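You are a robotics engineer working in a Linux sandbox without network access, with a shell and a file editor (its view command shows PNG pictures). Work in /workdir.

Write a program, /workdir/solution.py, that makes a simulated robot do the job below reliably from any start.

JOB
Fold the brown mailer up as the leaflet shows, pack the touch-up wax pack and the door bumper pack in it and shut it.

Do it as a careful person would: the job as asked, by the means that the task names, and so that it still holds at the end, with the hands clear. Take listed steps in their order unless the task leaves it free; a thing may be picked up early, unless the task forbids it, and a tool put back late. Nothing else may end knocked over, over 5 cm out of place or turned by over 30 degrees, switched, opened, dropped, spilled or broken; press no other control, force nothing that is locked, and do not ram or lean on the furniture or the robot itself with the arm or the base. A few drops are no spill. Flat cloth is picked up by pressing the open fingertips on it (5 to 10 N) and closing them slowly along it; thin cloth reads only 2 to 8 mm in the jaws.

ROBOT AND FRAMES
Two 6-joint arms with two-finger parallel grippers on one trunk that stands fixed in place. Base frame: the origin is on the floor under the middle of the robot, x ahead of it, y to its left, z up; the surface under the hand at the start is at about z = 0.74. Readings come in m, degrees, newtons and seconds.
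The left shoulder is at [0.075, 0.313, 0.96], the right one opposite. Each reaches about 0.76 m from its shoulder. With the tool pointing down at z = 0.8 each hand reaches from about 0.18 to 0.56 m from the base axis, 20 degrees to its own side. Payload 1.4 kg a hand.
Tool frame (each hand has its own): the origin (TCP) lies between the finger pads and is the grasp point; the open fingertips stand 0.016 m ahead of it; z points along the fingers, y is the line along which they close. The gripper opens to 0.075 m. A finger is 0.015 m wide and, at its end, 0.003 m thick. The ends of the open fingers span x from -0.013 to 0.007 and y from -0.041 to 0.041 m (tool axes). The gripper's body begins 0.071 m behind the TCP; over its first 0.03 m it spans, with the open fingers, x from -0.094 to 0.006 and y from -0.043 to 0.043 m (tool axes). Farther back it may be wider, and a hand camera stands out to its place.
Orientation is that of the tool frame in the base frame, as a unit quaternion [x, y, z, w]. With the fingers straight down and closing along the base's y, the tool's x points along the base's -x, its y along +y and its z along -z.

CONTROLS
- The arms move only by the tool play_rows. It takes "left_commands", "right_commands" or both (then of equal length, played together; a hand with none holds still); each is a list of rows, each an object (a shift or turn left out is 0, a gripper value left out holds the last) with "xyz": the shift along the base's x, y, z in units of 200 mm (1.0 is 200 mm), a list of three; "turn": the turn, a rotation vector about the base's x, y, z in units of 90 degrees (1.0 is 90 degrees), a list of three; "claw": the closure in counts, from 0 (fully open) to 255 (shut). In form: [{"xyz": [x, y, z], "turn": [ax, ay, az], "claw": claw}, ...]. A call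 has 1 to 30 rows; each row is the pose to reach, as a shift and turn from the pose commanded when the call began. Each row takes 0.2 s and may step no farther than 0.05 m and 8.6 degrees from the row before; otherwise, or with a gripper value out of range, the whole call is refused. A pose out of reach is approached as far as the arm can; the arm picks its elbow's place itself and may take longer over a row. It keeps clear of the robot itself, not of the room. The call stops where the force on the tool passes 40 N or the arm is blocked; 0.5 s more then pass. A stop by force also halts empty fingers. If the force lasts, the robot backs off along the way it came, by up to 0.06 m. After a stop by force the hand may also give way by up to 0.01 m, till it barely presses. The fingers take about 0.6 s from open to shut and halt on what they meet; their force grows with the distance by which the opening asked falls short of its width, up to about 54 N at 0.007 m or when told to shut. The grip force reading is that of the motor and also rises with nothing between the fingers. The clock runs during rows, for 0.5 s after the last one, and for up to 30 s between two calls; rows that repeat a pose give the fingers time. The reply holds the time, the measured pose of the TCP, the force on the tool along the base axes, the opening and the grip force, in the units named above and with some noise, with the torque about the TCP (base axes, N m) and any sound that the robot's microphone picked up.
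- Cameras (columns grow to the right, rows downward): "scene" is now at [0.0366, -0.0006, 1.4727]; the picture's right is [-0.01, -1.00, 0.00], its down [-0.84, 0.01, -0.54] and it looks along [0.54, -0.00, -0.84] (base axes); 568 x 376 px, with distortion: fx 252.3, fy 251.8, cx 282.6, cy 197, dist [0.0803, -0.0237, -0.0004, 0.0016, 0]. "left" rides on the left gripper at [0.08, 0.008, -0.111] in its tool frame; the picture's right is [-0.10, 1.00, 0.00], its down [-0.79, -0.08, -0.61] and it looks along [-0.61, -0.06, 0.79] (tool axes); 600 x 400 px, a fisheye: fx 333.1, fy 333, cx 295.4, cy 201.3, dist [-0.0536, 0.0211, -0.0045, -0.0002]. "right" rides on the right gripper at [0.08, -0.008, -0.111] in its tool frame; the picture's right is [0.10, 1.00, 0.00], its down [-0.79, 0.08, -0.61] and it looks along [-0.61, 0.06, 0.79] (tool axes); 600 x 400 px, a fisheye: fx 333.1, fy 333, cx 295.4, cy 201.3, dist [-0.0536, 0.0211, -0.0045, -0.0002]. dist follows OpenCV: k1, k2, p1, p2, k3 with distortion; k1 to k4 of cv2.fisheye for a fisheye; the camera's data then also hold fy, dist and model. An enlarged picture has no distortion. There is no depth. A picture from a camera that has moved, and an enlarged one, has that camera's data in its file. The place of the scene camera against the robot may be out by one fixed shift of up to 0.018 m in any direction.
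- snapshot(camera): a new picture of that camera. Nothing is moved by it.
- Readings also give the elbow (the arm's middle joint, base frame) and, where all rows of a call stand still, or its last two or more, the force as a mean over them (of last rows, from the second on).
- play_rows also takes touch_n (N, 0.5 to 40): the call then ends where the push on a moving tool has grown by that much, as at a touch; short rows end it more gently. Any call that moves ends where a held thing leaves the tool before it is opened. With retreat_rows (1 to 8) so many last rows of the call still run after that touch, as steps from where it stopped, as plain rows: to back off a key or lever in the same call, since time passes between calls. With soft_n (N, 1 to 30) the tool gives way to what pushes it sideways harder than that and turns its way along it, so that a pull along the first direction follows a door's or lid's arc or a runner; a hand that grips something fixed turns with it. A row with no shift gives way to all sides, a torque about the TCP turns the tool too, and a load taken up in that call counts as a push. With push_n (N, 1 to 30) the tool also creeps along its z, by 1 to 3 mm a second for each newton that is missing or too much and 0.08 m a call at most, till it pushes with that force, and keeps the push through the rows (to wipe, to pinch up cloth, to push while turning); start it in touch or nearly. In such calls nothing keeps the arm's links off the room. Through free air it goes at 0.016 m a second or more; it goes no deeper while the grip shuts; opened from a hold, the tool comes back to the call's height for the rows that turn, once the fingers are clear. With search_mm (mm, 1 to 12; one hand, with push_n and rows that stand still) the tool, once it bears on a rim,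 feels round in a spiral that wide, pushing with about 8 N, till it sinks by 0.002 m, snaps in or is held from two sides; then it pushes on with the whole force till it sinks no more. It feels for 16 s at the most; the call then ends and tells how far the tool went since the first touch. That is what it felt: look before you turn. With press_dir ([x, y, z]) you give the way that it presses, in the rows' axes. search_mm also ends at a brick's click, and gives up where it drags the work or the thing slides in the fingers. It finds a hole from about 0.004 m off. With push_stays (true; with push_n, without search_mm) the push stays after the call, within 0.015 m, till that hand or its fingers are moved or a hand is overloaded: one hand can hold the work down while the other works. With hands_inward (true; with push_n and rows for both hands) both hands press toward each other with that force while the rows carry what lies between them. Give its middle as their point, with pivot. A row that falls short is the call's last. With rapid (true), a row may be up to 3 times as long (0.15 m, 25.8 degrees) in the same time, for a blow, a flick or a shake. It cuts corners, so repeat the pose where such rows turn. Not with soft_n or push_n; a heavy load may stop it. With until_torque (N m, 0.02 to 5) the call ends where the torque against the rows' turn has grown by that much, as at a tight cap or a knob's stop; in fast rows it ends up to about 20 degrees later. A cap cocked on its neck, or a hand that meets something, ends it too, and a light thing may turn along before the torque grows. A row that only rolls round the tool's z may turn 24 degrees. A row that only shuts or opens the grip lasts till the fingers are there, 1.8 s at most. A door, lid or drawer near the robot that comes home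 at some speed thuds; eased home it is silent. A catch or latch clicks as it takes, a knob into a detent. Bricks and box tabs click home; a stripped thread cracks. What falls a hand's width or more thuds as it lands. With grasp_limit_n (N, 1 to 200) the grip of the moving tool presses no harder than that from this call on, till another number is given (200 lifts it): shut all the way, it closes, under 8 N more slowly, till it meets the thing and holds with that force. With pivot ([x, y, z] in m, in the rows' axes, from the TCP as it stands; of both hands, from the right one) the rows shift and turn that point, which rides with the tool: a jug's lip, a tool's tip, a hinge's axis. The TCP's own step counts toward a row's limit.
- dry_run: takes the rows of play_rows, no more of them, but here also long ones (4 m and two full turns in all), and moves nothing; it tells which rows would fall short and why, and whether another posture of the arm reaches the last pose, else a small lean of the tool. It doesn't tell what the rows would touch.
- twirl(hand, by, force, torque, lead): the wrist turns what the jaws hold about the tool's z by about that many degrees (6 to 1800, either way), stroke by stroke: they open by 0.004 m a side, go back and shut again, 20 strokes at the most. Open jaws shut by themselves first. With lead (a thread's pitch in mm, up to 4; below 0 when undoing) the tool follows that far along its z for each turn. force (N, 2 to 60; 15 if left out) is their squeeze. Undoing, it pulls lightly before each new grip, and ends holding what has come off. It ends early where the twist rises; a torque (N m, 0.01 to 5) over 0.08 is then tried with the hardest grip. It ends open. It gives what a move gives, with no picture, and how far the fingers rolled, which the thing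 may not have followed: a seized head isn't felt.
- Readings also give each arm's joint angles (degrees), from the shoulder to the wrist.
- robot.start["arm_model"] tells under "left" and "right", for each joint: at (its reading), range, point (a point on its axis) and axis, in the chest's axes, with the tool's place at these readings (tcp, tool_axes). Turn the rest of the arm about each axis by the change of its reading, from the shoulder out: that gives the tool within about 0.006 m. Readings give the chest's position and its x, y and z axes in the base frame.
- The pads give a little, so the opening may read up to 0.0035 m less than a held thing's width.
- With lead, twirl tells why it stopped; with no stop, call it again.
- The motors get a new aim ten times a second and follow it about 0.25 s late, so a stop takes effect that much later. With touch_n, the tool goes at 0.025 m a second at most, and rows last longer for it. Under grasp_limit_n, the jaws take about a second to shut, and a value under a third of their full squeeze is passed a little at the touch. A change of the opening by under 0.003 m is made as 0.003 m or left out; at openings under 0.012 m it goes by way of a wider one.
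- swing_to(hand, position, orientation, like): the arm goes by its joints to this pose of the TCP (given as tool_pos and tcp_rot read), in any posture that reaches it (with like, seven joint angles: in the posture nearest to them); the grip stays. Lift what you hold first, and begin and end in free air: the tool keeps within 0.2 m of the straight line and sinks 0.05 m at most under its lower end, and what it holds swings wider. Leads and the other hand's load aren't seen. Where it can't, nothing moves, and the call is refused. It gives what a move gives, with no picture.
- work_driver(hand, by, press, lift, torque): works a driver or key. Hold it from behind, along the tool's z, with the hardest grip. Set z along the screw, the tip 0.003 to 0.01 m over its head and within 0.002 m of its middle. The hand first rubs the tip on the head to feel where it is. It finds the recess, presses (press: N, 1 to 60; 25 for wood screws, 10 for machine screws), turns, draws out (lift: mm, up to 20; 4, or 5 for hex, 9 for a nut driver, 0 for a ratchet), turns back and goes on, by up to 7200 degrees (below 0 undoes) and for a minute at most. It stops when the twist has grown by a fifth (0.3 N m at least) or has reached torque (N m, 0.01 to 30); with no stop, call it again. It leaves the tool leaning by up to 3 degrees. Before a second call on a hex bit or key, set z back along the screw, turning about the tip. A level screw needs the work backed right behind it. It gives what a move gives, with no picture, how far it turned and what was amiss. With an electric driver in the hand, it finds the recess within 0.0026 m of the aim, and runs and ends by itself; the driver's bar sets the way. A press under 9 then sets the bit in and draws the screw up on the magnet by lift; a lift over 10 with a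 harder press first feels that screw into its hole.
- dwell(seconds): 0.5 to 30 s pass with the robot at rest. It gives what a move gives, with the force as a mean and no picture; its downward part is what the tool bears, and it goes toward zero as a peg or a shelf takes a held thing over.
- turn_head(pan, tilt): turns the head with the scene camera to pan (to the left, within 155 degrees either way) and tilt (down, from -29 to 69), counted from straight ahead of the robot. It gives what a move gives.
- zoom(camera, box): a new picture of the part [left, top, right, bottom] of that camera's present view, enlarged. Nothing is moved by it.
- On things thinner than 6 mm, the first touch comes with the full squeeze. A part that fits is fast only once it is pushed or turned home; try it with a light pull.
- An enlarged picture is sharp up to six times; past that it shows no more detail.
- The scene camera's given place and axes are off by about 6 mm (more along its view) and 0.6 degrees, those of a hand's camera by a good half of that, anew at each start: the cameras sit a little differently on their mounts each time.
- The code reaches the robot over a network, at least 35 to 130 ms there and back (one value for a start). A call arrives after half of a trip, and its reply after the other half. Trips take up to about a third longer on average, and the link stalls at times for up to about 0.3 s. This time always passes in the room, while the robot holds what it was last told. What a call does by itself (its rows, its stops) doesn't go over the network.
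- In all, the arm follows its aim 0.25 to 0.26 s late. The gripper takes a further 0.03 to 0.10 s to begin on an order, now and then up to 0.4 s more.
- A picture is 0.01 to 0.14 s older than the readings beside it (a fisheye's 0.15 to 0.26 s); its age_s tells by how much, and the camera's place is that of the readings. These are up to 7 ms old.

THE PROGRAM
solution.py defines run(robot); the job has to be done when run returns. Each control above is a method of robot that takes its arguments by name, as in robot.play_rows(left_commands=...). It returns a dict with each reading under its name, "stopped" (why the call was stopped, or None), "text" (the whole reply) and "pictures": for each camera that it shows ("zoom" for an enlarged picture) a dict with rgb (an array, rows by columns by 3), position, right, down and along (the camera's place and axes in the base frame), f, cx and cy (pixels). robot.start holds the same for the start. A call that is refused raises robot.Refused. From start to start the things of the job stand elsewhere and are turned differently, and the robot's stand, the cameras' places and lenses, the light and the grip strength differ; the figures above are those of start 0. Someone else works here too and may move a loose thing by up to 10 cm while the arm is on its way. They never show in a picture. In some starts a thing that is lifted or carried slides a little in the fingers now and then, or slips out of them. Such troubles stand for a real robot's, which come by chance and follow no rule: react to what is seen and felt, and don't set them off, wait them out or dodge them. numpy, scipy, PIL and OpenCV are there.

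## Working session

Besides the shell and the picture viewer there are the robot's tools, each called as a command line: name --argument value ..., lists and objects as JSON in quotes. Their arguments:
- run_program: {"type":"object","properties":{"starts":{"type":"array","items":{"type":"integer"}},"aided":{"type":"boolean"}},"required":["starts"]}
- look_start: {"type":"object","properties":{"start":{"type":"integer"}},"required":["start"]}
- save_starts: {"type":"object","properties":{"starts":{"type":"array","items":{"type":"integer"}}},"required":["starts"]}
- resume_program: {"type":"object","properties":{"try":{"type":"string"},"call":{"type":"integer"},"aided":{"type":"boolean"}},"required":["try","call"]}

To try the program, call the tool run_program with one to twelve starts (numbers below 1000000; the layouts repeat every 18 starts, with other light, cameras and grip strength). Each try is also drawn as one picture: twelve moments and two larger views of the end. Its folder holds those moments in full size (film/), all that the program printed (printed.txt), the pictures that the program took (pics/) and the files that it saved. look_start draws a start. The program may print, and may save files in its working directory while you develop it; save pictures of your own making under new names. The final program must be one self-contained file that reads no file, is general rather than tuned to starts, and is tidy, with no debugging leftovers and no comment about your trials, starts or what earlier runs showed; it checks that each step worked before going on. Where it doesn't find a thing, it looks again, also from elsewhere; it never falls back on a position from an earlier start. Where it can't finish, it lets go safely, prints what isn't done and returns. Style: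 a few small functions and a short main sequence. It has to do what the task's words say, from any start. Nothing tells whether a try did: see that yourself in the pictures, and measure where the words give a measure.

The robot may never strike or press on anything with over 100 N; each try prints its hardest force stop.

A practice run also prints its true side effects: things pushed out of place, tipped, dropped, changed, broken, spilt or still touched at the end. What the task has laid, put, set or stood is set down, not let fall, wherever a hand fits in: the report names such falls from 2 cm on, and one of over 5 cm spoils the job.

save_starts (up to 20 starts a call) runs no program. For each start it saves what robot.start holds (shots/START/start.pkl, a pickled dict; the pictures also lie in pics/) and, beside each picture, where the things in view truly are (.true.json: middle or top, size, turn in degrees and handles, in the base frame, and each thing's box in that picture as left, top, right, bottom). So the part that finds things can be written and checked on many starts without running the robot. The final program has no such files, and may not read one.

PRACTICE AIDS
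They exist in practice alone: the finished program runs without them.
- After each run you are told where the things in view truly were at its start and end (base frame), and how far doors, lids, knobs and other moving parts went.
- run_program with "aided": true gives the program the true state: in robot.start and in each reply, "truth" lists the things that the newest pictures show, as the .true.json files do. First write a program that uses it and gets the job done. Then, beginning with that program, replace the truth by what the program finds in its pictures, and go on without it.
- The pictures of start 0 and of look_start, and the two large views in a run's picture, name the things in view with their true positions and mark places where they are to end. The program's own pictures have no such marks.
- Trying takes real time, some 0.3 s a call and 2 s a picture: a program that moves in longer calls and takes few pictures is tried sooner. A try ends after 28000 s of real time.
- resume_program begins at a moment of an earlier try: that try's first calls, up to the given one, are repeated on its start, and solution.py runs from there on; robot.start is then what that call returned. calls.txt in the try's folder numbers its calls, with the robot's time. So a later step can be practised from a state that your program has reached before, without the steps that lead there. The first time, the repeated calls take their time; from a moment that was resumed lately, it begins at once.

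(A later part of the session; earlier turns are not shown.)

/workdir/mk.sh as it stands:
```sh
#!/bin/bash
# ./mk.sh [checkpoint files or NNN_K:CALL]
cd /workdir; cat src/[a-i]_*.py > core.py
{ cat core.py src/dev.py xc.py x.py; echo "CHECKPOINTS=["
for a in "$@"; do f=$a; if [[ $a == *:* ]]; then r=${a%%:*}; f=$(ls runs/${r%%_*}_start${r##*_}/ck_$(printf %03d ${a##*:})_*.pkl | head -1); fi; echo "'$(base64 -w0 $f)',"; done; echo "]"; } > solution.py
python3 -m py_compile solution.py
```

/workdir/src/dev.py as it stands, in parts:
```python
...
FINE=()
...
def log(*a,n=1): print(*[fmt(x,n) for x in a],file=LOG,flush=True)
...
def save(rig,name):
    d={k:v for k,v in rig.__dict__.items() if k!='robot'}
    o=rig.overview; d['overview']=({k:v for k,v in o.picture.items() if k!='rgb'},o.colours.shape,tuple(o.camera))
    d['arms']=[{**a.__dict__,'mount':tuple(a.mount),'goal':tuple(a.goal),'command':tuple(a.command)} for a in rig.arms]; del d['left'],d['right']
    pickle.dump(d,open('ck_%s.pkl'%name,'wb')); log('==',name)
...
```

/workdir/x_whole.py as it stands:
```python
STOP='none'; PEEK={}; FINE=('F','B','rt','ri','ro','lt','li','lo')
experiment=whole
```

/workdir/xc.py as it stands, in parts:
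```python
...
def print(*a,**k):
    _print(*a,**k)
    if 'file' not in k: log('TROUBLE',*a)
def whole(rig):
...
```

View /workdir/runs/148_start113/film.png

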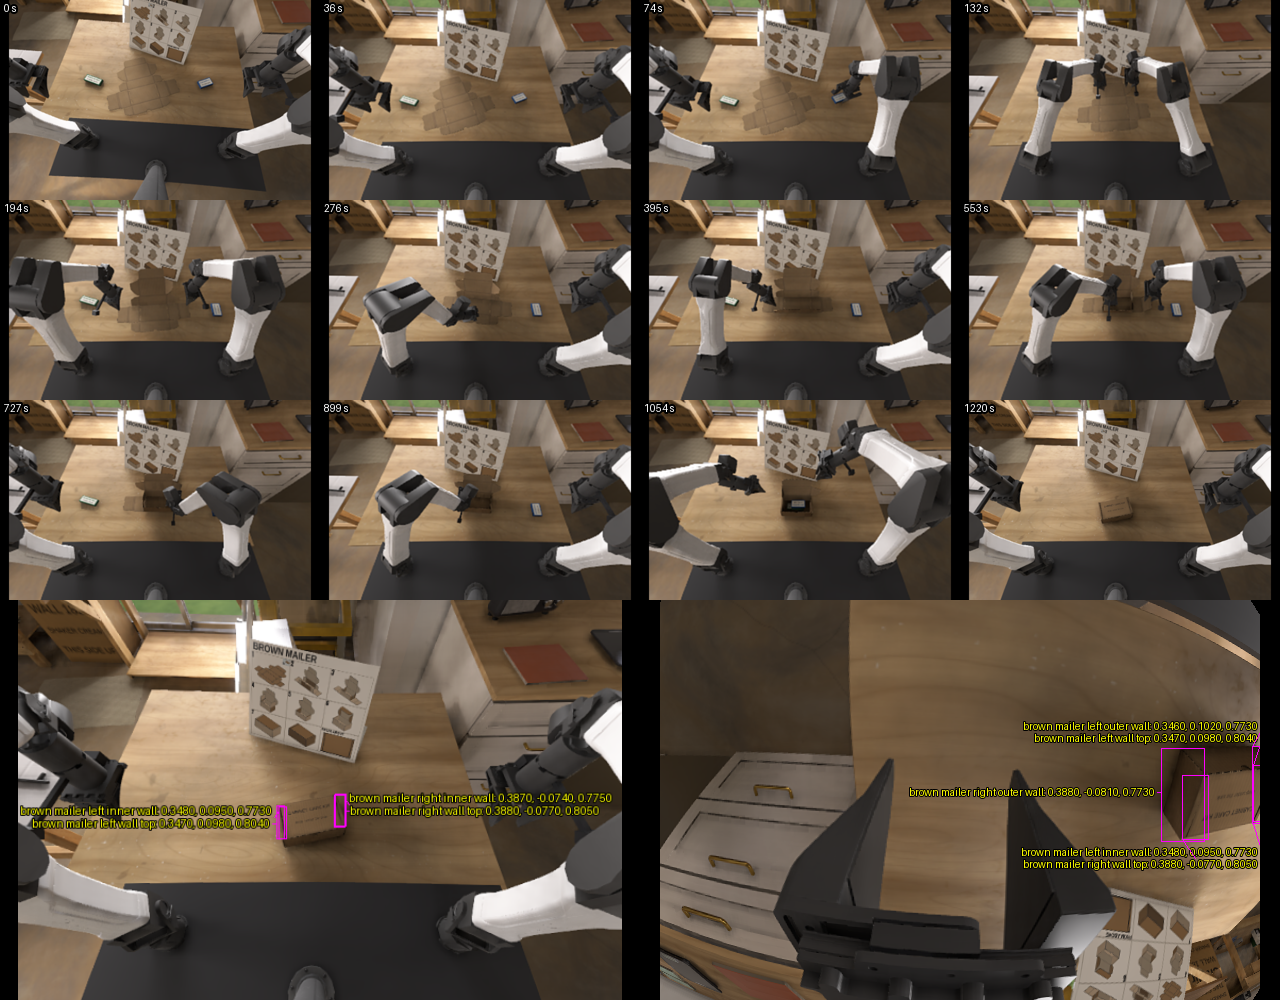

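View /workdir/m148.png

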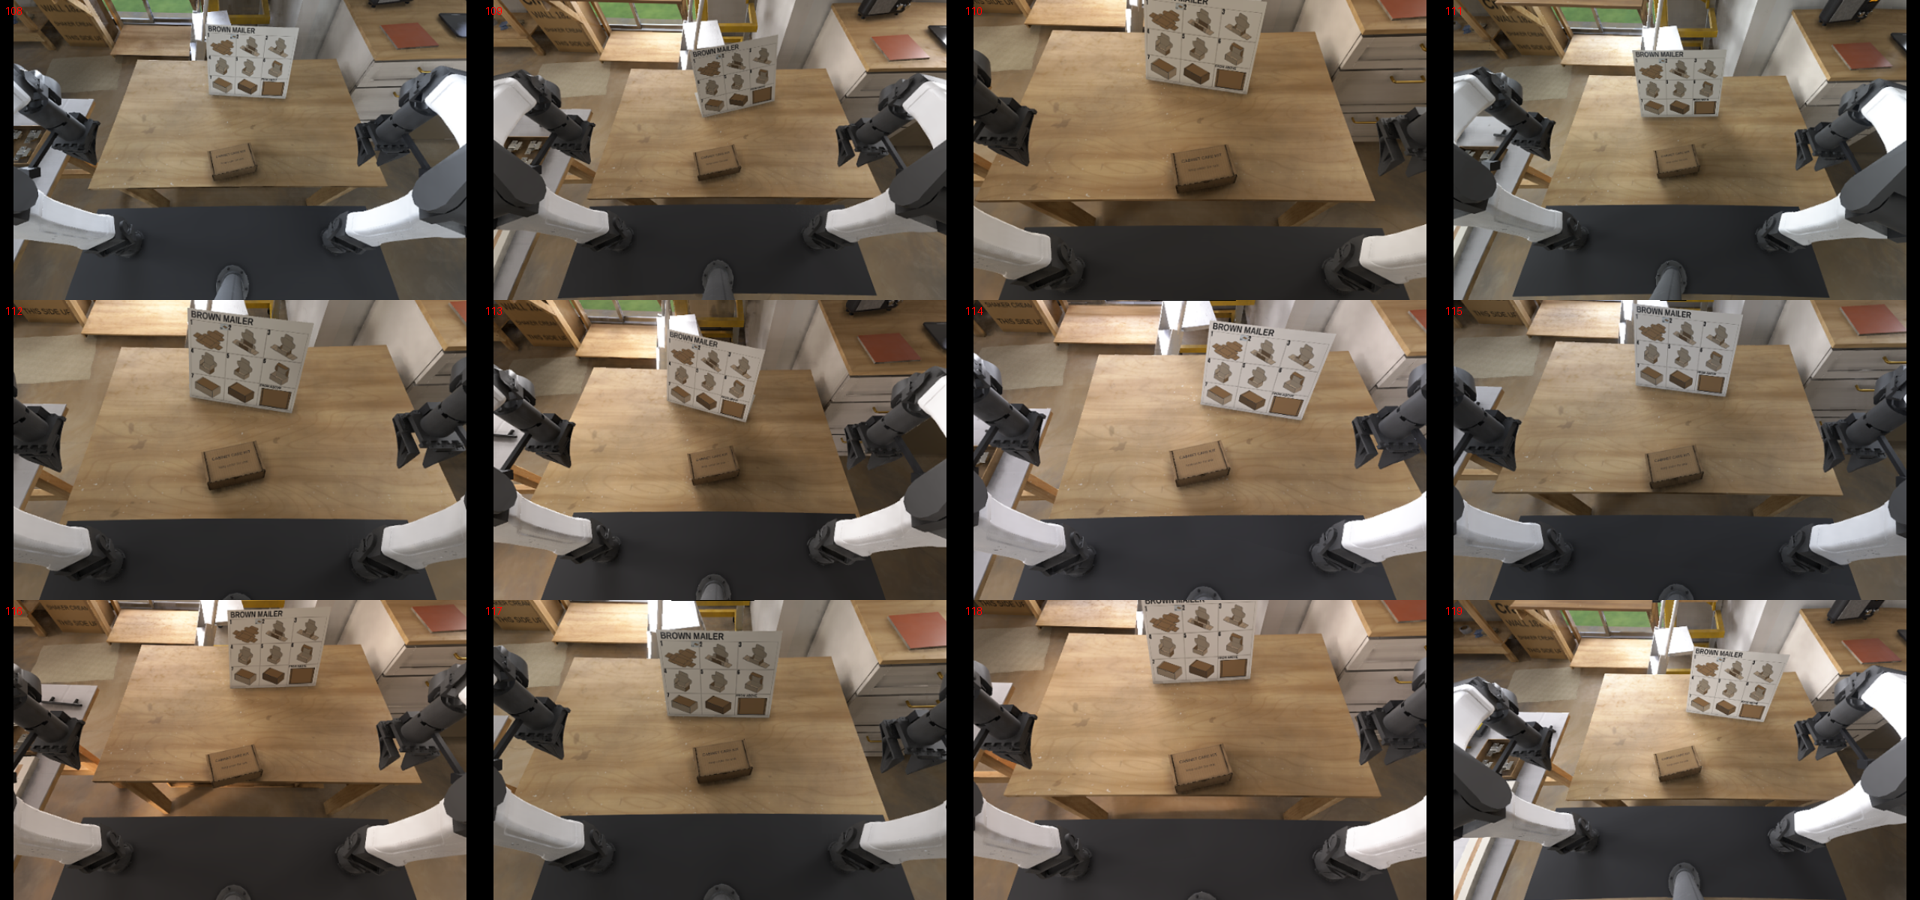

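```bash
cd /workdir && grep -n "def side_panels" -A150 src/f_fold.py; for r in 264,292 346,370; do sed -n ${r}p runs/148_start113/calls.txt | awk '{printf "%s:%s:%s ", $1,$2,substr($4,1,4)}'; echo; done
```

```text
116:def side_panels(arm):
117-    return [f"{arm.side} {part}" for part in ("outer wall", "wall top", "inner wall")]
118-
119-
120-def raise_side(rig, arm):
121-    """Pries the end of a side flap up and lifts it till the outer wall stays half up."""
122-    outer, top, inner = side_panels(arm)
123-
124-    def rim(raised, curled, lean):
125-        rig.shape.update({outer: raised, top: curled / 2})
126-        return rim_goal(rig, inner, curled / 2, 60.6, 0, posture(arm, lean, 10), 1)
127-    hold_floor(rig, rig.other(arm))
128-    pry(rig, arm, top, 67.4, 0, posture(arm, 10, 10), 5, 38)
129-    overbend(rig, arm, [rim(*stage) for stage in ((3, 22, 20), (15, 28, 30), (30, 33, 30), (45, 37, 30), (60, 40, 30), (75, 42, 30))], 1, 4)
130-    draw_back(rig, arm)
131-    let_go(rig, rig.other(arm))
132-
133-
134-def press_ears(rig, arm):
135-    """Presses on the top edges of both ears on an arm's side and draws them together, which stands their walls upright."""
136-    def on_ears(height, jaws, press=0):
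137-        return rig.goal((2.7, arm.sign * inboard, height), posture(arm, 51, 0, 3 - rig.shape["yaw"], -90), -press * UP, jaws)
138-    inboard = 76 + np.mean([30 * cos(rig.shape[f"{arm.side} {end} ear"]) for end in ("front", "back")])
139-    rig.move({arm: [on_ears(135, OPEN)]})
140-    rig.move({arm: [on_ears(76, OPEN), on_ears(65, OPEN), on_ears(65, OPEN, 17)]}, 6)
141-    rig.move({arm: between(arm.goal, on_ears(54.5, 31, 18), 9)})
142-    rig.move({arm: [on_ears(55, 34.5, 16)] * 2})
143-
144-
145-def inner_wall_goal(rig, arm, raised, curled, lean, jaws=60, reach=41, gap=3.5, force=1):
146-    """A goal with one finger's pad on the inner wall and the other finger behind the outer wall."""
147-    outer, top, inner = side_panels(arm)
148-    rig.shape.update({outer: raised, top: curled / 2})
149-    along, pitch = (np.interp(curled, (60, 100), ends) for ends in ((5, 19), (42, 49)))
150-    return push_goal(rig, inner, curled / 2, reach, along, gap, posture(arm, lean, pitch), force, -jaws)
151-
152-
153-def level_inner_wall(rig, arm):
154-    """Stands the outer wall upright by pushing the inner wall over till it lies level above the box."""
155-    raised, top, inner = (rig.shape[name] for name in side_panels(arm))
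156-    raised, curled = min(raised, 55), min(top + inner, 112)
157-    stages = (55, 35, 35), (69, 45, 32), (78, 58, 29), (81, 75, 26), (81, 93, 23)
158-    if curled > 75:
159-        stages = [(angle, 112, 100 - angle, 54) for angle in (65, 75, 85, 90)]
160-    hold_floor(rig, rig.other(arm))
161-    enter(rig, arm, inner_wall_goal(rig, arm, raised, curled, 35, gap=18, force=0), 60)
162-    push_along(rig, arm, [inner_wall_goal(rig, arm, *stage) for stage in stages], 1.5, 6)
163-    let_go(rig, rig.other(arm))
164-
165-
166-def click_tabs(rig, arm):
167-    """Sinks astride the double wall till the palm presses on its top, and pinches it till the tabs click into their slots.
168-
169-    A firm pinch brings the tabs over the slots, a twist of the wrist dips them in, and easing the jaws lets them sink.
170-    """
171-    def astride(height, press, jaws, twist=0):
172-        tip = 26, arm.sign * (89.5 + 44 * sin(twist)), height
173-        return rig.goal(tip, posture(arm, -twist, 50), -press * UP, jaws)._replace(lever=PALM)
174-    closing = [inner_wall_goal(rig, arm, 90, *stage, 2, 0) for stage in ((156, -11, 32, 36), (170, -6, 17, 35))]
175-    rig.move({arm: closing[:1]}, 4)
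176-    rig.move({arm: [closing[1], astride(31, 0, 13), astride(20, 11, 14)]}, 2)
177-    height = np.clip(rig.place_of(arm)[2], 19, 25)
178-    for twist in 9, 11, 13, 13:
179-        for stage in (10, 14, -4), (10, 0, -4), (17, 0, twist), (18, 14, 4):
180-            if not rig.clicks:
181-                rig.move({arm: [astride(height, *stage)] * 3}, 4)
182-
183-
184-def roll_side(rig, arm):
185-    """Rolls the inner wall down with one finger while the other backs the outer wall, and locks it."""
186-    trapped = rig.shape[f"{arm.side} wall top"] + rig.shape[f"{arm.side} inner wall"] > 160 or arm is rig.left
187-    level_inner_wall(rig, arm)
188-    if trapped:
189-        park(rig, rig.other(arm))
190-    else:
191-        press_ears(rig, rig.left)
192-    rolling = [inner_wall_goal(rig, arm, 90, *stage, 38, 2, 3) for stage in ((100, 20, 52), (118, 11, 47), (140, 0, 37))]
193-    rig.clicks = 0
194-    with suppress(Trouble):
195-        rig.move({arm: [goal._replace(force=goal.force * UP) for goal in rolling]}, 4, grasp_limit_n=200)
196-        click_tabs(rig, arm)
197-    let_go(rig, arm, lift=10)
198-    if not rig.clicks:
199-        unrolling = [*rolling[::-1], inner_wall_goal(rig, arm, 70, 100, 35, OPEN)]
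200-        rig.move({arm: [goal._replace(force=0 * UP) for goal in unrolling]}, 6)
201-    rig.move({arm: [arm.goal._replace(tip=arm.goal.tip + 80 * UP)]}, 15)
202-    if not trapped:
203-        let_go(rig, rig.left)
204-    if rig.clicks:
205-        return {f"{arm.side} tabs": True, **dict(zip(side_panels(arm), (90, 80, 100))), "front wall": 88, "back wall": 86}
264:590.0:zoom 265:595.6:play 266:597.6:play 267:600.8:play 268:603.5:play 269:605.1:play 270:607.1:play 271:608.7:play 272:610.1:play 273:611.4:play 274:612.6:play 275:613.5:play 276:617.0:play 277:621.6:play 278:625.8:play 279:628.2:play 280:629.2:play 281:633.5:play 282:635.9:play 283:642.1:play 284:643.7:play 285:647.5:play 286:649.3:play 287:652.6:play 288:657.0:play 289:657.9:swin 290:658.7:swin 291:658.8:zoom 292:663.8:play 
346:793.9:zoom 347:798.9:play 348:800.9:play 349:804.1:play 350:806.8:play 351:808.4:play 352:810.5:play 353:812.1:play 354:813.5:play 355:814.7:play 356:815.9:play 357:819.3:play 358:822.7:play 359:826.4:play 360:828.7:play 361:832.0:play 362:836.3:play 363:838.1:play 364:841.8:play 365:843.6:play 366:846.9:play 367:847.7:swin 368:848.5:swin 369:848.6:zoom 370:853.6:play 
```

```bash
cd /workdir
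cat > x.py <<'E'
STOP='stow_pack'; PEEK={}; FINE=('F','B','rt','ri','ro','lt','li','lo')
def experiment(rig):
    try: whole(rig)
    except SystemExit: log('DONE')
E
./mk.sh; cat st.py | head -40
```

```text
# st.py RUN_K CALL: checkpoint at any play_rows call, from the checkpoint before it and rec.pkl
import sys,glob,pickle
from core import *
r,n=sys.argv[1],int(sys.argv[2]); D='runs/%s_start%s/'%tuple(r.split('_'))
ck=[f for f in sorted(glob.glob(D+'ck_*')) if int(f.split('ck_')[1][:3])<=n and 'mid' not in f][-1]
d=pickle.load(open(ck,'rb')); REC,_=pickle.load(open(D+'rec.pkl','rb'))
for e in REC:
    if d['n']<e['n']<=n:
        d['last']=e['r']
        for a in d['arms']:
            if a['side'] in e['arms']:
                s=e['arms'][a['side']]; a.update(joints=s['q'],aim=s['aim'],drift=s['drift'],command=s['cmd'],goal=s['goal'])
                if s['goal'][3] is not None: a['jaws']=s['goal'][3]
for a in d['arms']:
    R=Rotation.from_quat(d['last'][a['side']+'_tcp_rot']).as_matrix(); a['read_axes']=R; a['read_tip']=np.array(d['last'][a['side']+'_tool_pos'])*1e3+TIP*R[:,2]
d['n']=n; pickle.dump(d,open(D+'ck_%03d_mid.pkl'%n,'wb')); print(ck,d['last']['time'])
```

run_program --starts '[113]' --aided true

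```text
start 113: the program ran to its end; ended at 820 s after 359 calls; force stops 0; side effects: none; picture: runs/149_start113/film.png
truly, at the start (base frame, m): brown mailer middle [0.371, 0.11, 0.741], turned -70.0 degrees; touch-up wax pack middle [0.443, 0.44, 0.749], turned -108.0 degrees; brown mailer inside top [0.375, 0.111, 0.743], turned -70.0 degrees; door bumper pack middle [0.47, -0.278, 0.749], turned -66.0 degrees; brown mailer left inner wall middle [0.304, 0.292, 0.741], turned to 0.0 degrees (shut 90.0, open 0.0); brown mailer left wall top middle [0.316, 0.26, 0.741], turned to 0.0 degrees (shut 90.0, open 0.0); brown mailer left outer wall middle [0.328, 0.227, 0.741], turned to -0.0 degrees (shut 90.0, open 0.0); brown mailer left front ear middle [0.25, 0.188, 0.741], turned to -0.0 degrees (shut 90.0, open 0.0); brown mailer left back ear middle [0.412, 0.248, 0.741], turned to 0.0 degrees (shut 90.0, open 0.0); brown mailer right inner wall middle [0.438, -0.072, 0.741], turned to 0.0 degrees (shut 90.0, open 0.0); brown mailer left lid wing middle [0.498, 0.269, 0.741], turned to 0.0 degrees (shut 90.0, open 0.0); brown mailer right front ear middle [0.33, -0.028, 0.741], turned to -0.0 degrees (shut 90.0, open 0.0); brown mailer right wall top middle [0.427, -0.04, 0.741], turned to 0.0 degrees (shut 90.0, open 0.0)
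truly, at the end (base frame, m): brown mailer middle [0.397, 0.001, 0.741], turned -91.0 degrees; touch-up wax pack middle [0.443, 0.44, 0.749], turned -108.0 degrees; brown mailer inside top [0.401, 0.001, 0.743], turned -91.0 degrees; door bumper pack middle [0.383, -0.37, 0.749], turned 0.0 degrees; brown mailer right lid wing middle [0.449, -0.104, 0.86], turned to 8.4 degrees (shut 90.0, open 0.0); brown mailer left lid wing middle [0.454, 0.106, 0.86], turned to 0.1 degrees (shut 90.0, open 0.0); brown mailer right wall top middle [0.396, -0.089, 0.805], turned to 89.0 degrees (shut 90.0, open 0.0); brown mailer left wall top middle [0.398, 0.091, 0.804], turned to 92.5 degrees (shut 90.0, open 0.0); brown mailer right front ear middle [0.364, -0.089, 0.772], turned to 89.5 degrees (shut 90.0, open 0.0); brown mailer left front ear middle [0.366, 0.092, 0.772], turned to 89.5 degrees (shut 90.0, open 0.0); brown mailer right outer wall middle [0.396, -0.092, 0.773], turned to 89.6 degrees (shut 90.0, open 0.0); brown mailer left outer wall middle [0.398, 0.095, 0.773], turned to 89.6 degrees (shut 90.0, open 0.0); brown mailer right inner wall middle [0.396, -0.085, 0.774], turned to 90.4 degrees (shut 90.0, open 0.0); brown mailer left inner wall middle [0.397, 0.088, 0.773], turned to 86.8 degrees (shut 90.0, open 0.0); brown mailer right back ear middle [0.427, -0.089, 0.772], turned to 89.5 degrees (shut 90.0, open 0.0)
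truly, parts that move: brown mailer left inner wall turns from 90 (shut) to 0 (open) degrees: 0 at the start, 0 to 105.7 on the way, 86.8 at the end; brown mailer left wall top turns from 90 (shut) to 0 (open) degrees: 0 at the start, -0.1 to 99.3 on the way, 92.5 at the end; brown mailer left outer wall turns from 90 (shut) to 0 (open) degrees: -0 at the start, -0.3 to 90.4 on the way, 89.6 at the end; brown mailer left front ear turns from 90 (shut) to 0 (open) degrees: -0 at the start, -7.9 to 148.2 on the way, 89.5 at the end; brown mailer left back ear turns from 90 (shut) to 0 (open) degrees: 0 at the start, -7.7 to 147.9 on the way, 89.5 at the end; brown mailer right inner wall turns from 90 (shut) to 0 (open) degrees: 0 at the start, 0 to 110.4 on the way, 90.4 at the end; brown mailer left lid wing turns from 90 (shut) to 0 (open) degrees: 0 at the start, 0 to 0.1 on the way, 0.1 at the end; brown mailer right front ear turns from 90 (shut) to 0 (open) degrees: -0 at the start, -7.9 to 148.4 on the way, 89.5 at the end
```

```bash
cd /workdir && cp old/v148/core.py solution.py; r=$(ls -dt runs/*_start113 | head -1); echo $r; awk '/== .*raise_side_r/{p=1} p' $r/log.txt | grep -E "==|SV|click_tabs|roll_side|passed|click|TROUBLE" | cut -c1-230
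```

```text
runs/149_start113
== 250_raise_side_r
274 SV 409 -2 -3 d(-1 -0 -0.6) F=77. B=71. lfe=88. rfe=86. lbe=86. rbe=84. ro=46. rt=13. ri=0/5 L=-3/0 rw=11. ag 0.25
== 274_roll_side_r
291 roll_side:1163 r tip 18.4 -77.1 40.8 err -0.6 2.2 1.7 rot 0.5 0.2 0.4 F -2 -3 3 w 35.6 g1
292 click_tabs:1143 r tip 19.1 -82.5 39.0 err 0.1 3.3 2.0 rot 0.8 -0.5 -0.1 F -2 -3 1 w 31.9 g1
293 click_tabs:1144 r tip 29.4 -88.8 24.5 err 3.4 0.7 4.5 rot 0.7 -1.6 -0.3 F -3 0 12 w 13.8 g7
294 click_tabs:1149 r tip 29.7 -88.5 25.0 err 3.7 -2.1 0.5 rot -0.2 -1.2 -0.6 F 4 3 4 w 13.5 g5
295 click_tabs:1149 r tip 29.1 -90.4 24.9 err 3.1 -4.0 0.3 rot -2.0 -1.1 1.1 F 5 4 4 w 8.7 g60
296 click_tabs:1149 r tip 25.2 -90.7 22.1 err -0.8 5.7 -2.5 rot 4.8 0.0 -0.7 F -8 -12 18 w 10.0 g60
297 play_rows None ['heard: click, click']
297 click_tabs:1149 r tip 22.4 -94.2 18.0 err -3.6 -1.6 -6.5 rot 0.2 1.1 -0.5 F 3 3 11 w 14.6 g0
299 roll_side:1169 r tip 13.4 -93.6 104.2 err -1.3 0.1 -0.2 rot -0.4 0.4 0.3 F -1 -1 -2 w 30.4 g0
302 SV 410 -3 -2 d(-1 -0 -0.6) F=89. B=90. lfe=84. rfe=86/90 lbe=88. rbe=84/90 ro=90. rt=80/89 ri=100/90 L=-2. rw=9. ag 0.25
== 302_raise_side_l
326 SV 410 -3 -2 d(-2 -1 -0.6) F=89. B=90. lfe=88. rfe=86/90 lbe=88. rbe=84/90 lo=45. lt=16/10 li=0/6 ro=90. rt=80/89 ri=100/90 L=-2. rw=9. ag 0.25
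== 326_roll_side_l
339 roll_side:1163 l tip 17.9 76.8 38.7 err -1.1 -2.5 -0.4 rot -0.6 0.4 -0.3 F -3 3 4 w 36.5 g0
340 click_tabs:1143 l tip 20.8 82.6 38.8 err 1.8 -3.2 1.9 rot -1.0 -0.3 -0.0 F -2 3 1 w 32.5 g1
342 click_tabs:1144 l tip 32.9 79.3 30.3 err 6.9 -10.2 10.3 rot -2.6 -2.6 -0.3 F -5 1 13 w 13.4 g9
343 click_tabs:1149 l tip 33.5 79.2 31.8 err 7.5 -7.2 6.8 rot -1.7 -2.3 0.0 F 3 -4 4 w 13.3 g7
344 click_tabs:1149 l tip 33.7 79.9 31.6 err 7.7 -6.5 6.6 rot -2.0 -2.1 -0.1 F 2 -2 7 w 11.1 g58
345 click_tabs:1149 l tip 31.0 79.0 28.2 err 5.0 -17.4 3.2 rot -6.5 -1.4 0.3 F -5 6 17 w 9.4 g48
346 play_rows None ['heard: click, click']
346 click_tabs:1149 l tip 25.1 86.9 20.2 err -0.9 -5.6 -4.8 rot -1.8 0.4 -0.2 F 2 -3 12 w 14.4 g1
348 roll_side:1169 l tip 15.4 88.7 104.8 err -2.0 2.3 -1.8 rot 0.2 0.5 0.1 F 0 1 -2 w 30.4 g0
352 SV 418 -8 -1 d(-2 -1 -0.3) F=89. B=88. lfe=88. rfe=86/90 lbe=88. rbe=84/90 lo=90. lt=80/92 li=100/87 ro=90. rt=80/89 ri=100/90 L=1. rw=11. ag 0.21
== 352_carry_box
359 SV 387 -2 -0 d(-2 -1 +0.2) F=90. B=89. lfe=88. rfe=86/90 lbe=88. rbe=84/90 lo=90. lt=80/92 li=100/87 ro=90. rt=80/89 ri=100/90 rw=11. ag 0.23
```

```bash
cd /workdir && cmp old/v148/core.py solution.py && cmp core.py solution.py && echo "validated build in place"; sed -n 281,284p runs/148_start113/calls.txt; sed -n 359,363p runs/148_start113/calls.txt
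```

```text
validated build in place
281 633.5 s play_rows
282 635.9 s play_rows
283 642.1 s play_rows
284 643.7 s play_rows
359 826.4 s play_rows
360 828.7 s play_rows
361 832.0 s play_rows
362 836.3 s play_rows
363 838.1 s play_rows
```

```bash
cd /workdir && cat > solution.py <<'E'
from PIL import Image
def run(robot):
    print(robot.start["text"][-1800:])
    print(robot.start.get("stopped"))
    r = robot.zoom(camera="scene", box=[200, 110, 380, 230])
    Image.fromarray(r["pictures"]["zoom"]["rgb"]).save("stop_scene.png")
    s = robot.snapshot(camera="right")
    Image.fromarray(s["pictures"]["right"]["rgb"]).save("stop_hand.png")
    for t in (r.get("truth") or []):
        if "now" in t or t["name"] == "brown mailer":
            print(t["name"], t.get("now"), t.get("centre"), t.get("yaw"), t.get("tilt"))
E
```

```text
(no output)
```

resume_program --try "148_start113" --call 283 --aided true

```text
start 113: the program ran to its end; ended at 642 s after 2 calls; force stops 1, the hardest at 77 N; side effects: care box left back ear is still touched; picture: runs/150_start113/film.png
truly, at the start (base frame, m): brown mailer middle [0.371, 0.11, 0.741], turned -70.0 degrees; touch-up wax pack middle [0.443, 0.44, 0.749], turned -108.0 degrees; brown mailer inside top [0.375, 0.111, 0.743], turned -70.0 degrees; door bumper pack middle [0.47, -0.278, 0.749], turned -66.0 degrees; brown mailer left inner wall middle [0.304, 0.292, 0.741], turned to 0.0 degrees (shut 90.0, open 0.0); brown mailer left wall top middle [0.316, 0.26, 0.741], turned to 0.0 degrees (shut 90.0, open 0.0); brown mailer left outer wall middle [0.328, 0.227, 0.741], turned to -0.0 degrees (shut 90.0, open 0.0); brown mailer left front ear middle [0.25, 0.188, 0.741],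 turned to -0.0 degrees (shut 90.0, open 0.0); brown mailer left back ear middle [0.412, 0.248, 0.741], turned to 0.0 degrees (shut 90.0, open 0.0); brown mailer right inner wall middle [0.438, -0.072, 0.741], turned to 0.0 degrees (shut 90.0, open 0.0); brown mailer left lid wing middle [0.498, 0.269, 0.741], turned to 0.0 degrees (shut 90.0, open 0.0); brown mailer right front ear middle [0.33, -0.028, 0.741], turned to -0.0 degrees (shut 90.0, open 0.0); brown mailer right wall top middle [0.427, -0.04, 0.741], turned to 0.0 degrees (shut 90.0, open 0.0)
truly, at the end (base frame, m): brown mailer middle [0.428, -0.002, 0.741], turned -87.0 degrees; touch-up wax pack middle [0.443, 0.44, 0.749], turned -108.0 degrees; brown mailer inside top [0.432, -0.002, 0.743], turned -87.0 degrees; door bumper pack middle [0.384, -0.371, 0.749], turned 0.0 degrees; brown mailer right inner wall middle [0.432, -0.088, 0.776], turned to 108.4 degrees (shut 90.0, open 0.0); brown mailer right outer wall middle [0.433, -0.095, 0.773], turned to 89.8 degrees (shut 90.0, open 0.0); brown mailer right back ear middle [0.465, -0.091, 0.773], turned to 89.5 degrees (shut 90.0, open 0.0); brown mailer right wall top middle [0.433, -0.092, 0.806], turned to 69.6 degrees (shut 90.0, open 0.0); brown mailer right front ear middle [0.399, -0.094, 0.773], turned to 89.5 degrees (shut 90.0, open 0.0); brown mailer left back ear middle [0.456, 0.091, 0.773], turned to 87.1 degrees (shut 90.0, open 0.0); brown mailer left front ear middle [0.39, 0.088, 0.773], turned to 85.5 degrees (shut 90.0, open 0.0); brown mailer left lid wing middle [0.48, 0.106, 0.86], turned to 0.1 degrees (shut 90.0, open 0.0); brown mailer left outer wall middle [0.422, 0.123, 0.742], turned to 0.2 degrees (shut 90.0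, open 0.0); brown mailer right lid wing middle [0.487, -0.104, 0.86], turned to 9.5 degrees (shut 90.0, open 0.0); brown mailer left wall top middle [0.42, 0.157, 0.742], turned to 0.2 degrees (shut 90.0, open 0.0); brown mailer back wall middle [0.486, 0.001, 0.773], turned to 87.6 degrees (shut 90.0, open 0.0)
truly, parts that move: brown mailer left inner wall turns from 90 (shut) to 0 (open) degrees: 0 at the start, 0 to 0.1 on the way, 0 at the end; brown mailer left wall top turns from 90 (shut) to 0 (open) degrees: 0 at the start, -0.2 to 0.4 on the way, 0.2 at the end; brown mailer left outer wall turns from 90 (shut) to 0 (open) degrees: -0 at the start, -0.4 to 2.5 on the way, 0.2 at the end; brown mailer left front ear turns from 90 (shut) to 0 (open) degrees: -0 at the start, -7 to 147.3 on the way, 85.5 at the end; brown mailer left back ear turns from 90 (shut) to 0 (open) degrees: 0 at the start, -4.3 to 147 on the way, 87.1 at the end; brown mailer right inner wall turns from 90 (shut) to 0 (open) degrees: 0 at the start, 0 to 108.4 on the way, 108.4 at the end; brown mailer left lid wing turns from 90 (shut) to 0 (open) degrees: 0 at the start, 0 to 0.1 on the way, 0.1 at the end; brown mailer right front ear turns from 90 (shut) to 0 (open) degrees: -0 at the start, -7 to 147.6 on the way, 89.5 at the end
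time: 642.1
left_tool_pos: [0.4228, 0.0851, 0.8171]
left_tcp_rot: [0.628, -0.625, 0.344, 0.31]
left_force: [-0.8, 0.1, 0.2]
left_ft_torque: [-0.11, -0.05, 0.01]
left_grip_width: 0.0347
left_gripper_force: 0.1
left_joint angles: [8.5, 42.3, 0.0, 117.2, 4.5, 36.5, 106.9]
left_elbow: [0.255, 0.271, 1.1553]
right_tool_pos: [0.44, -0.0882, 0.7744]
right_tcp_rot: [0.015, 0.901, 0.024, 0.432]
right_force: [0.0, 0.0, -0.3]
right_ft_torque: [0.02, -0.12, -0.03]
right_grip_width: 0.0131
right_gripper_force: 0.0
right_joint angles: [36.4, 33.0, 0.0, 130.2, -29.1, 116.0, 27.2]
right_elbow: [0.1919, -0.2029, 1.1808]
right joints allow a turn about the tool's z of: [90.0, -150.0]
chest position: [-0.0, -0.0001, 0.96]
chest axes: [[1.0, 0.0, 0.0], [0.0, 1.0, 0.0], [0.0, 0.0, 1.0]]
head pan, tilt: [0.0, 62.0]
stops so far: 1, the hardest at 77 N
stopped in row 28 (right hand): the force on the tool passed its limit at 77 N (the readings are from after the stop); the commanded pose is now the measured one
stopped in row 28 (right hand): the force on the tool passed its limit at 77 N (the readings are from after the stop); the commanded pose is now the measured one
brown mailer None [0.428, -0.002, 0.741] -87.0 0
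brown mailer right inner wall 108.4 [0.432, -0.088, 0.776] None None
brown mailer right outer wall 89.8 [0.433, -0.095, 0.773] None None
brown mailer right back ear 89.5 [0.465, -0.091, 0.773] None None
brown mailer right wall top 69.6 [0.433, -0.092, 0.806] None None
brown mailer right front ear 89.5 [0.399, -0.094, 0.773] None None
brown mailer left back ear 87.1 [0.456, 0.091, 0.773] None None
brown mailer left front ear 85.5 [0.39, 0.088, 0.773] None None
brown mailer left lid wing 0.1 [0.48, 0.106, 0.86] None None
brown mailer left outer wall 0.2 [0.422, 0.123, 0.742] None None
brown mailer right lid wing 9.5 [0.487, -0.104, 0.86] None None
brown mailer left wall top 0.2 [0.42, 0.157, 0.742] None None
brown mailer back wall 87.6 [0.486, 0.001, 0.773] None None
```

```bash
cd /workdir && cp old/v148/core.py solution.py; ls -dt runs/* | head -2
```

```text
runs/150_start113
runs/149_start113
```

```bash
cd /workdir && cp x_whole.py x.py && cmp solution.py runs/148_start108/solution.py && python3 -m py_compile solution.py && echo "solution.py = the build that ran 108-119"; grep -n -i -E "open\(|pickle|truth|DEV|trial|\.save\(" solution.py; grep -n "^import\|^from" solution.py
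python3 - <<'E'
from PIL import Image, ImageDraw
import glob
ims=[]
for k in range(108,120):
    f=sorted(glob.glob(f'runs/148_start{k}/pics/*.png'))
    last=max(i for i,n in enumerate(f) if not n.endswith('zoom.png'))
    im=Image.open(f[last+2]).convert('RGB'); im.thumbnail((400,330)); t=Image.new('RGB',(400,330)); t.paste(im); ImageDraw.Draw(t).text((5,5),str(k),fill=(255,0,0)); ims.append(t)
M=Image.new('RGB',(1600,990))
for i,im in enumerate(ims): M.paste(im,(i%4*400,i//4*330))
M.save('m148b.png')
E
```

```text
solution.py = the build that ran 108-119
6:import re
7:from collections import namedtuple
8:from contextlib import suppress
9:from copy import copy
10:from itertools import product
12:import cv2
13:import numpy as np
14:from scipy.ndimage import gaussian_filter1d, maximum_filter1d
15:from scipy.spatial.transform import Rotation
```

View /workdir/m148b.png

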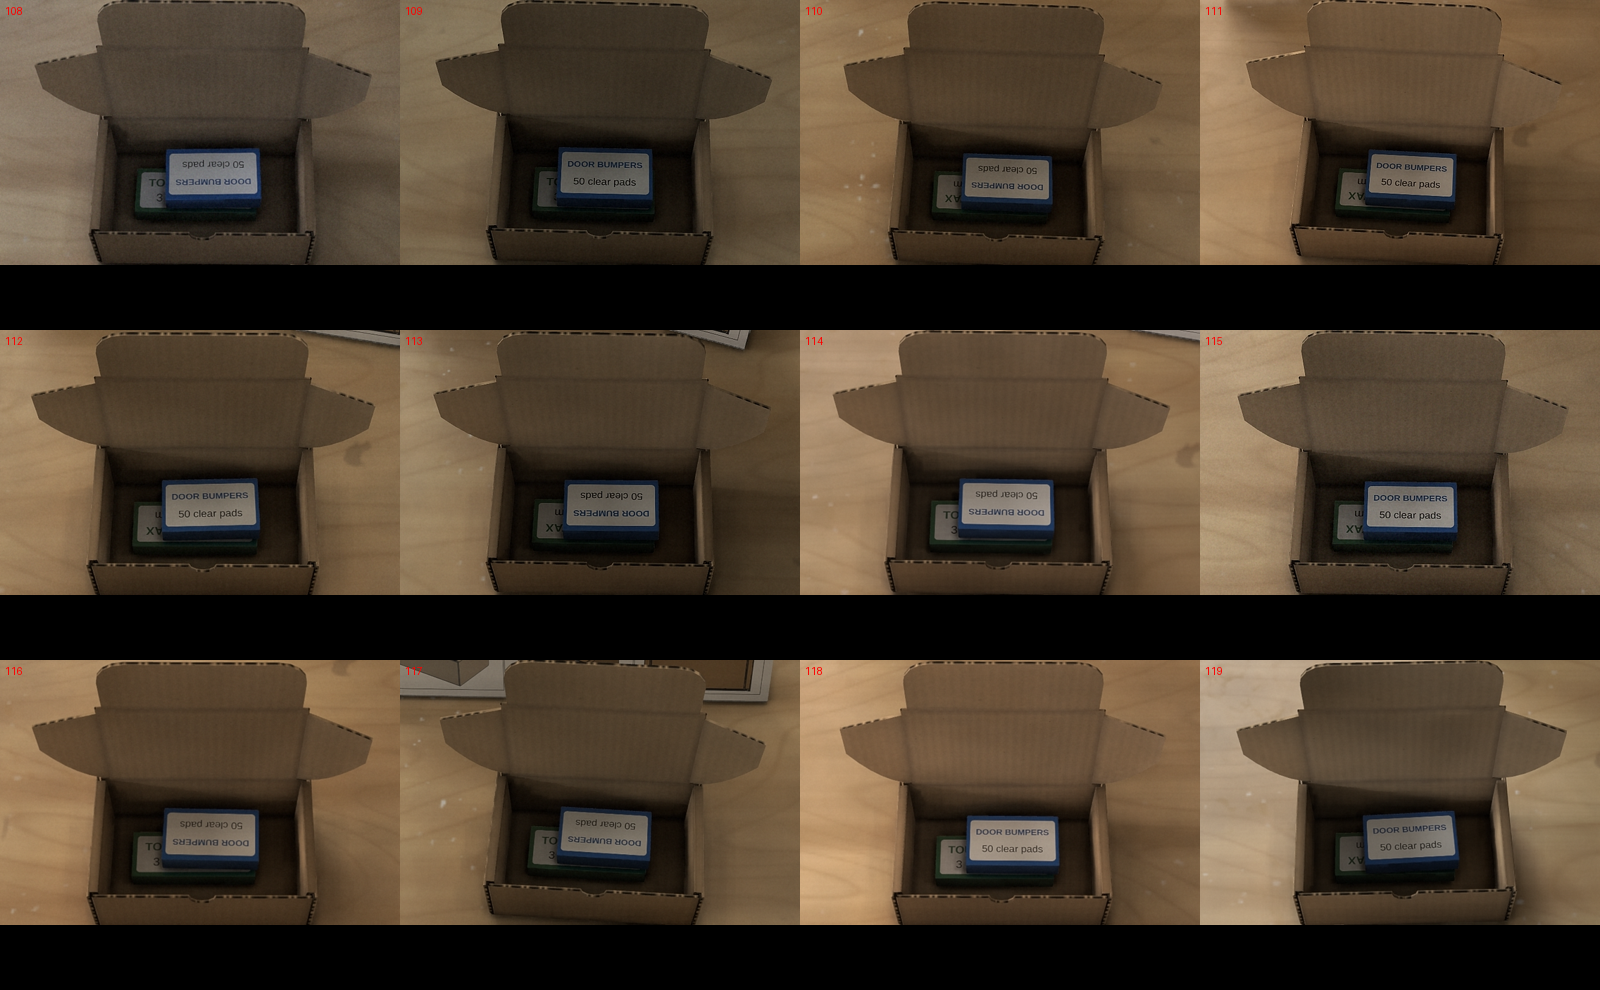

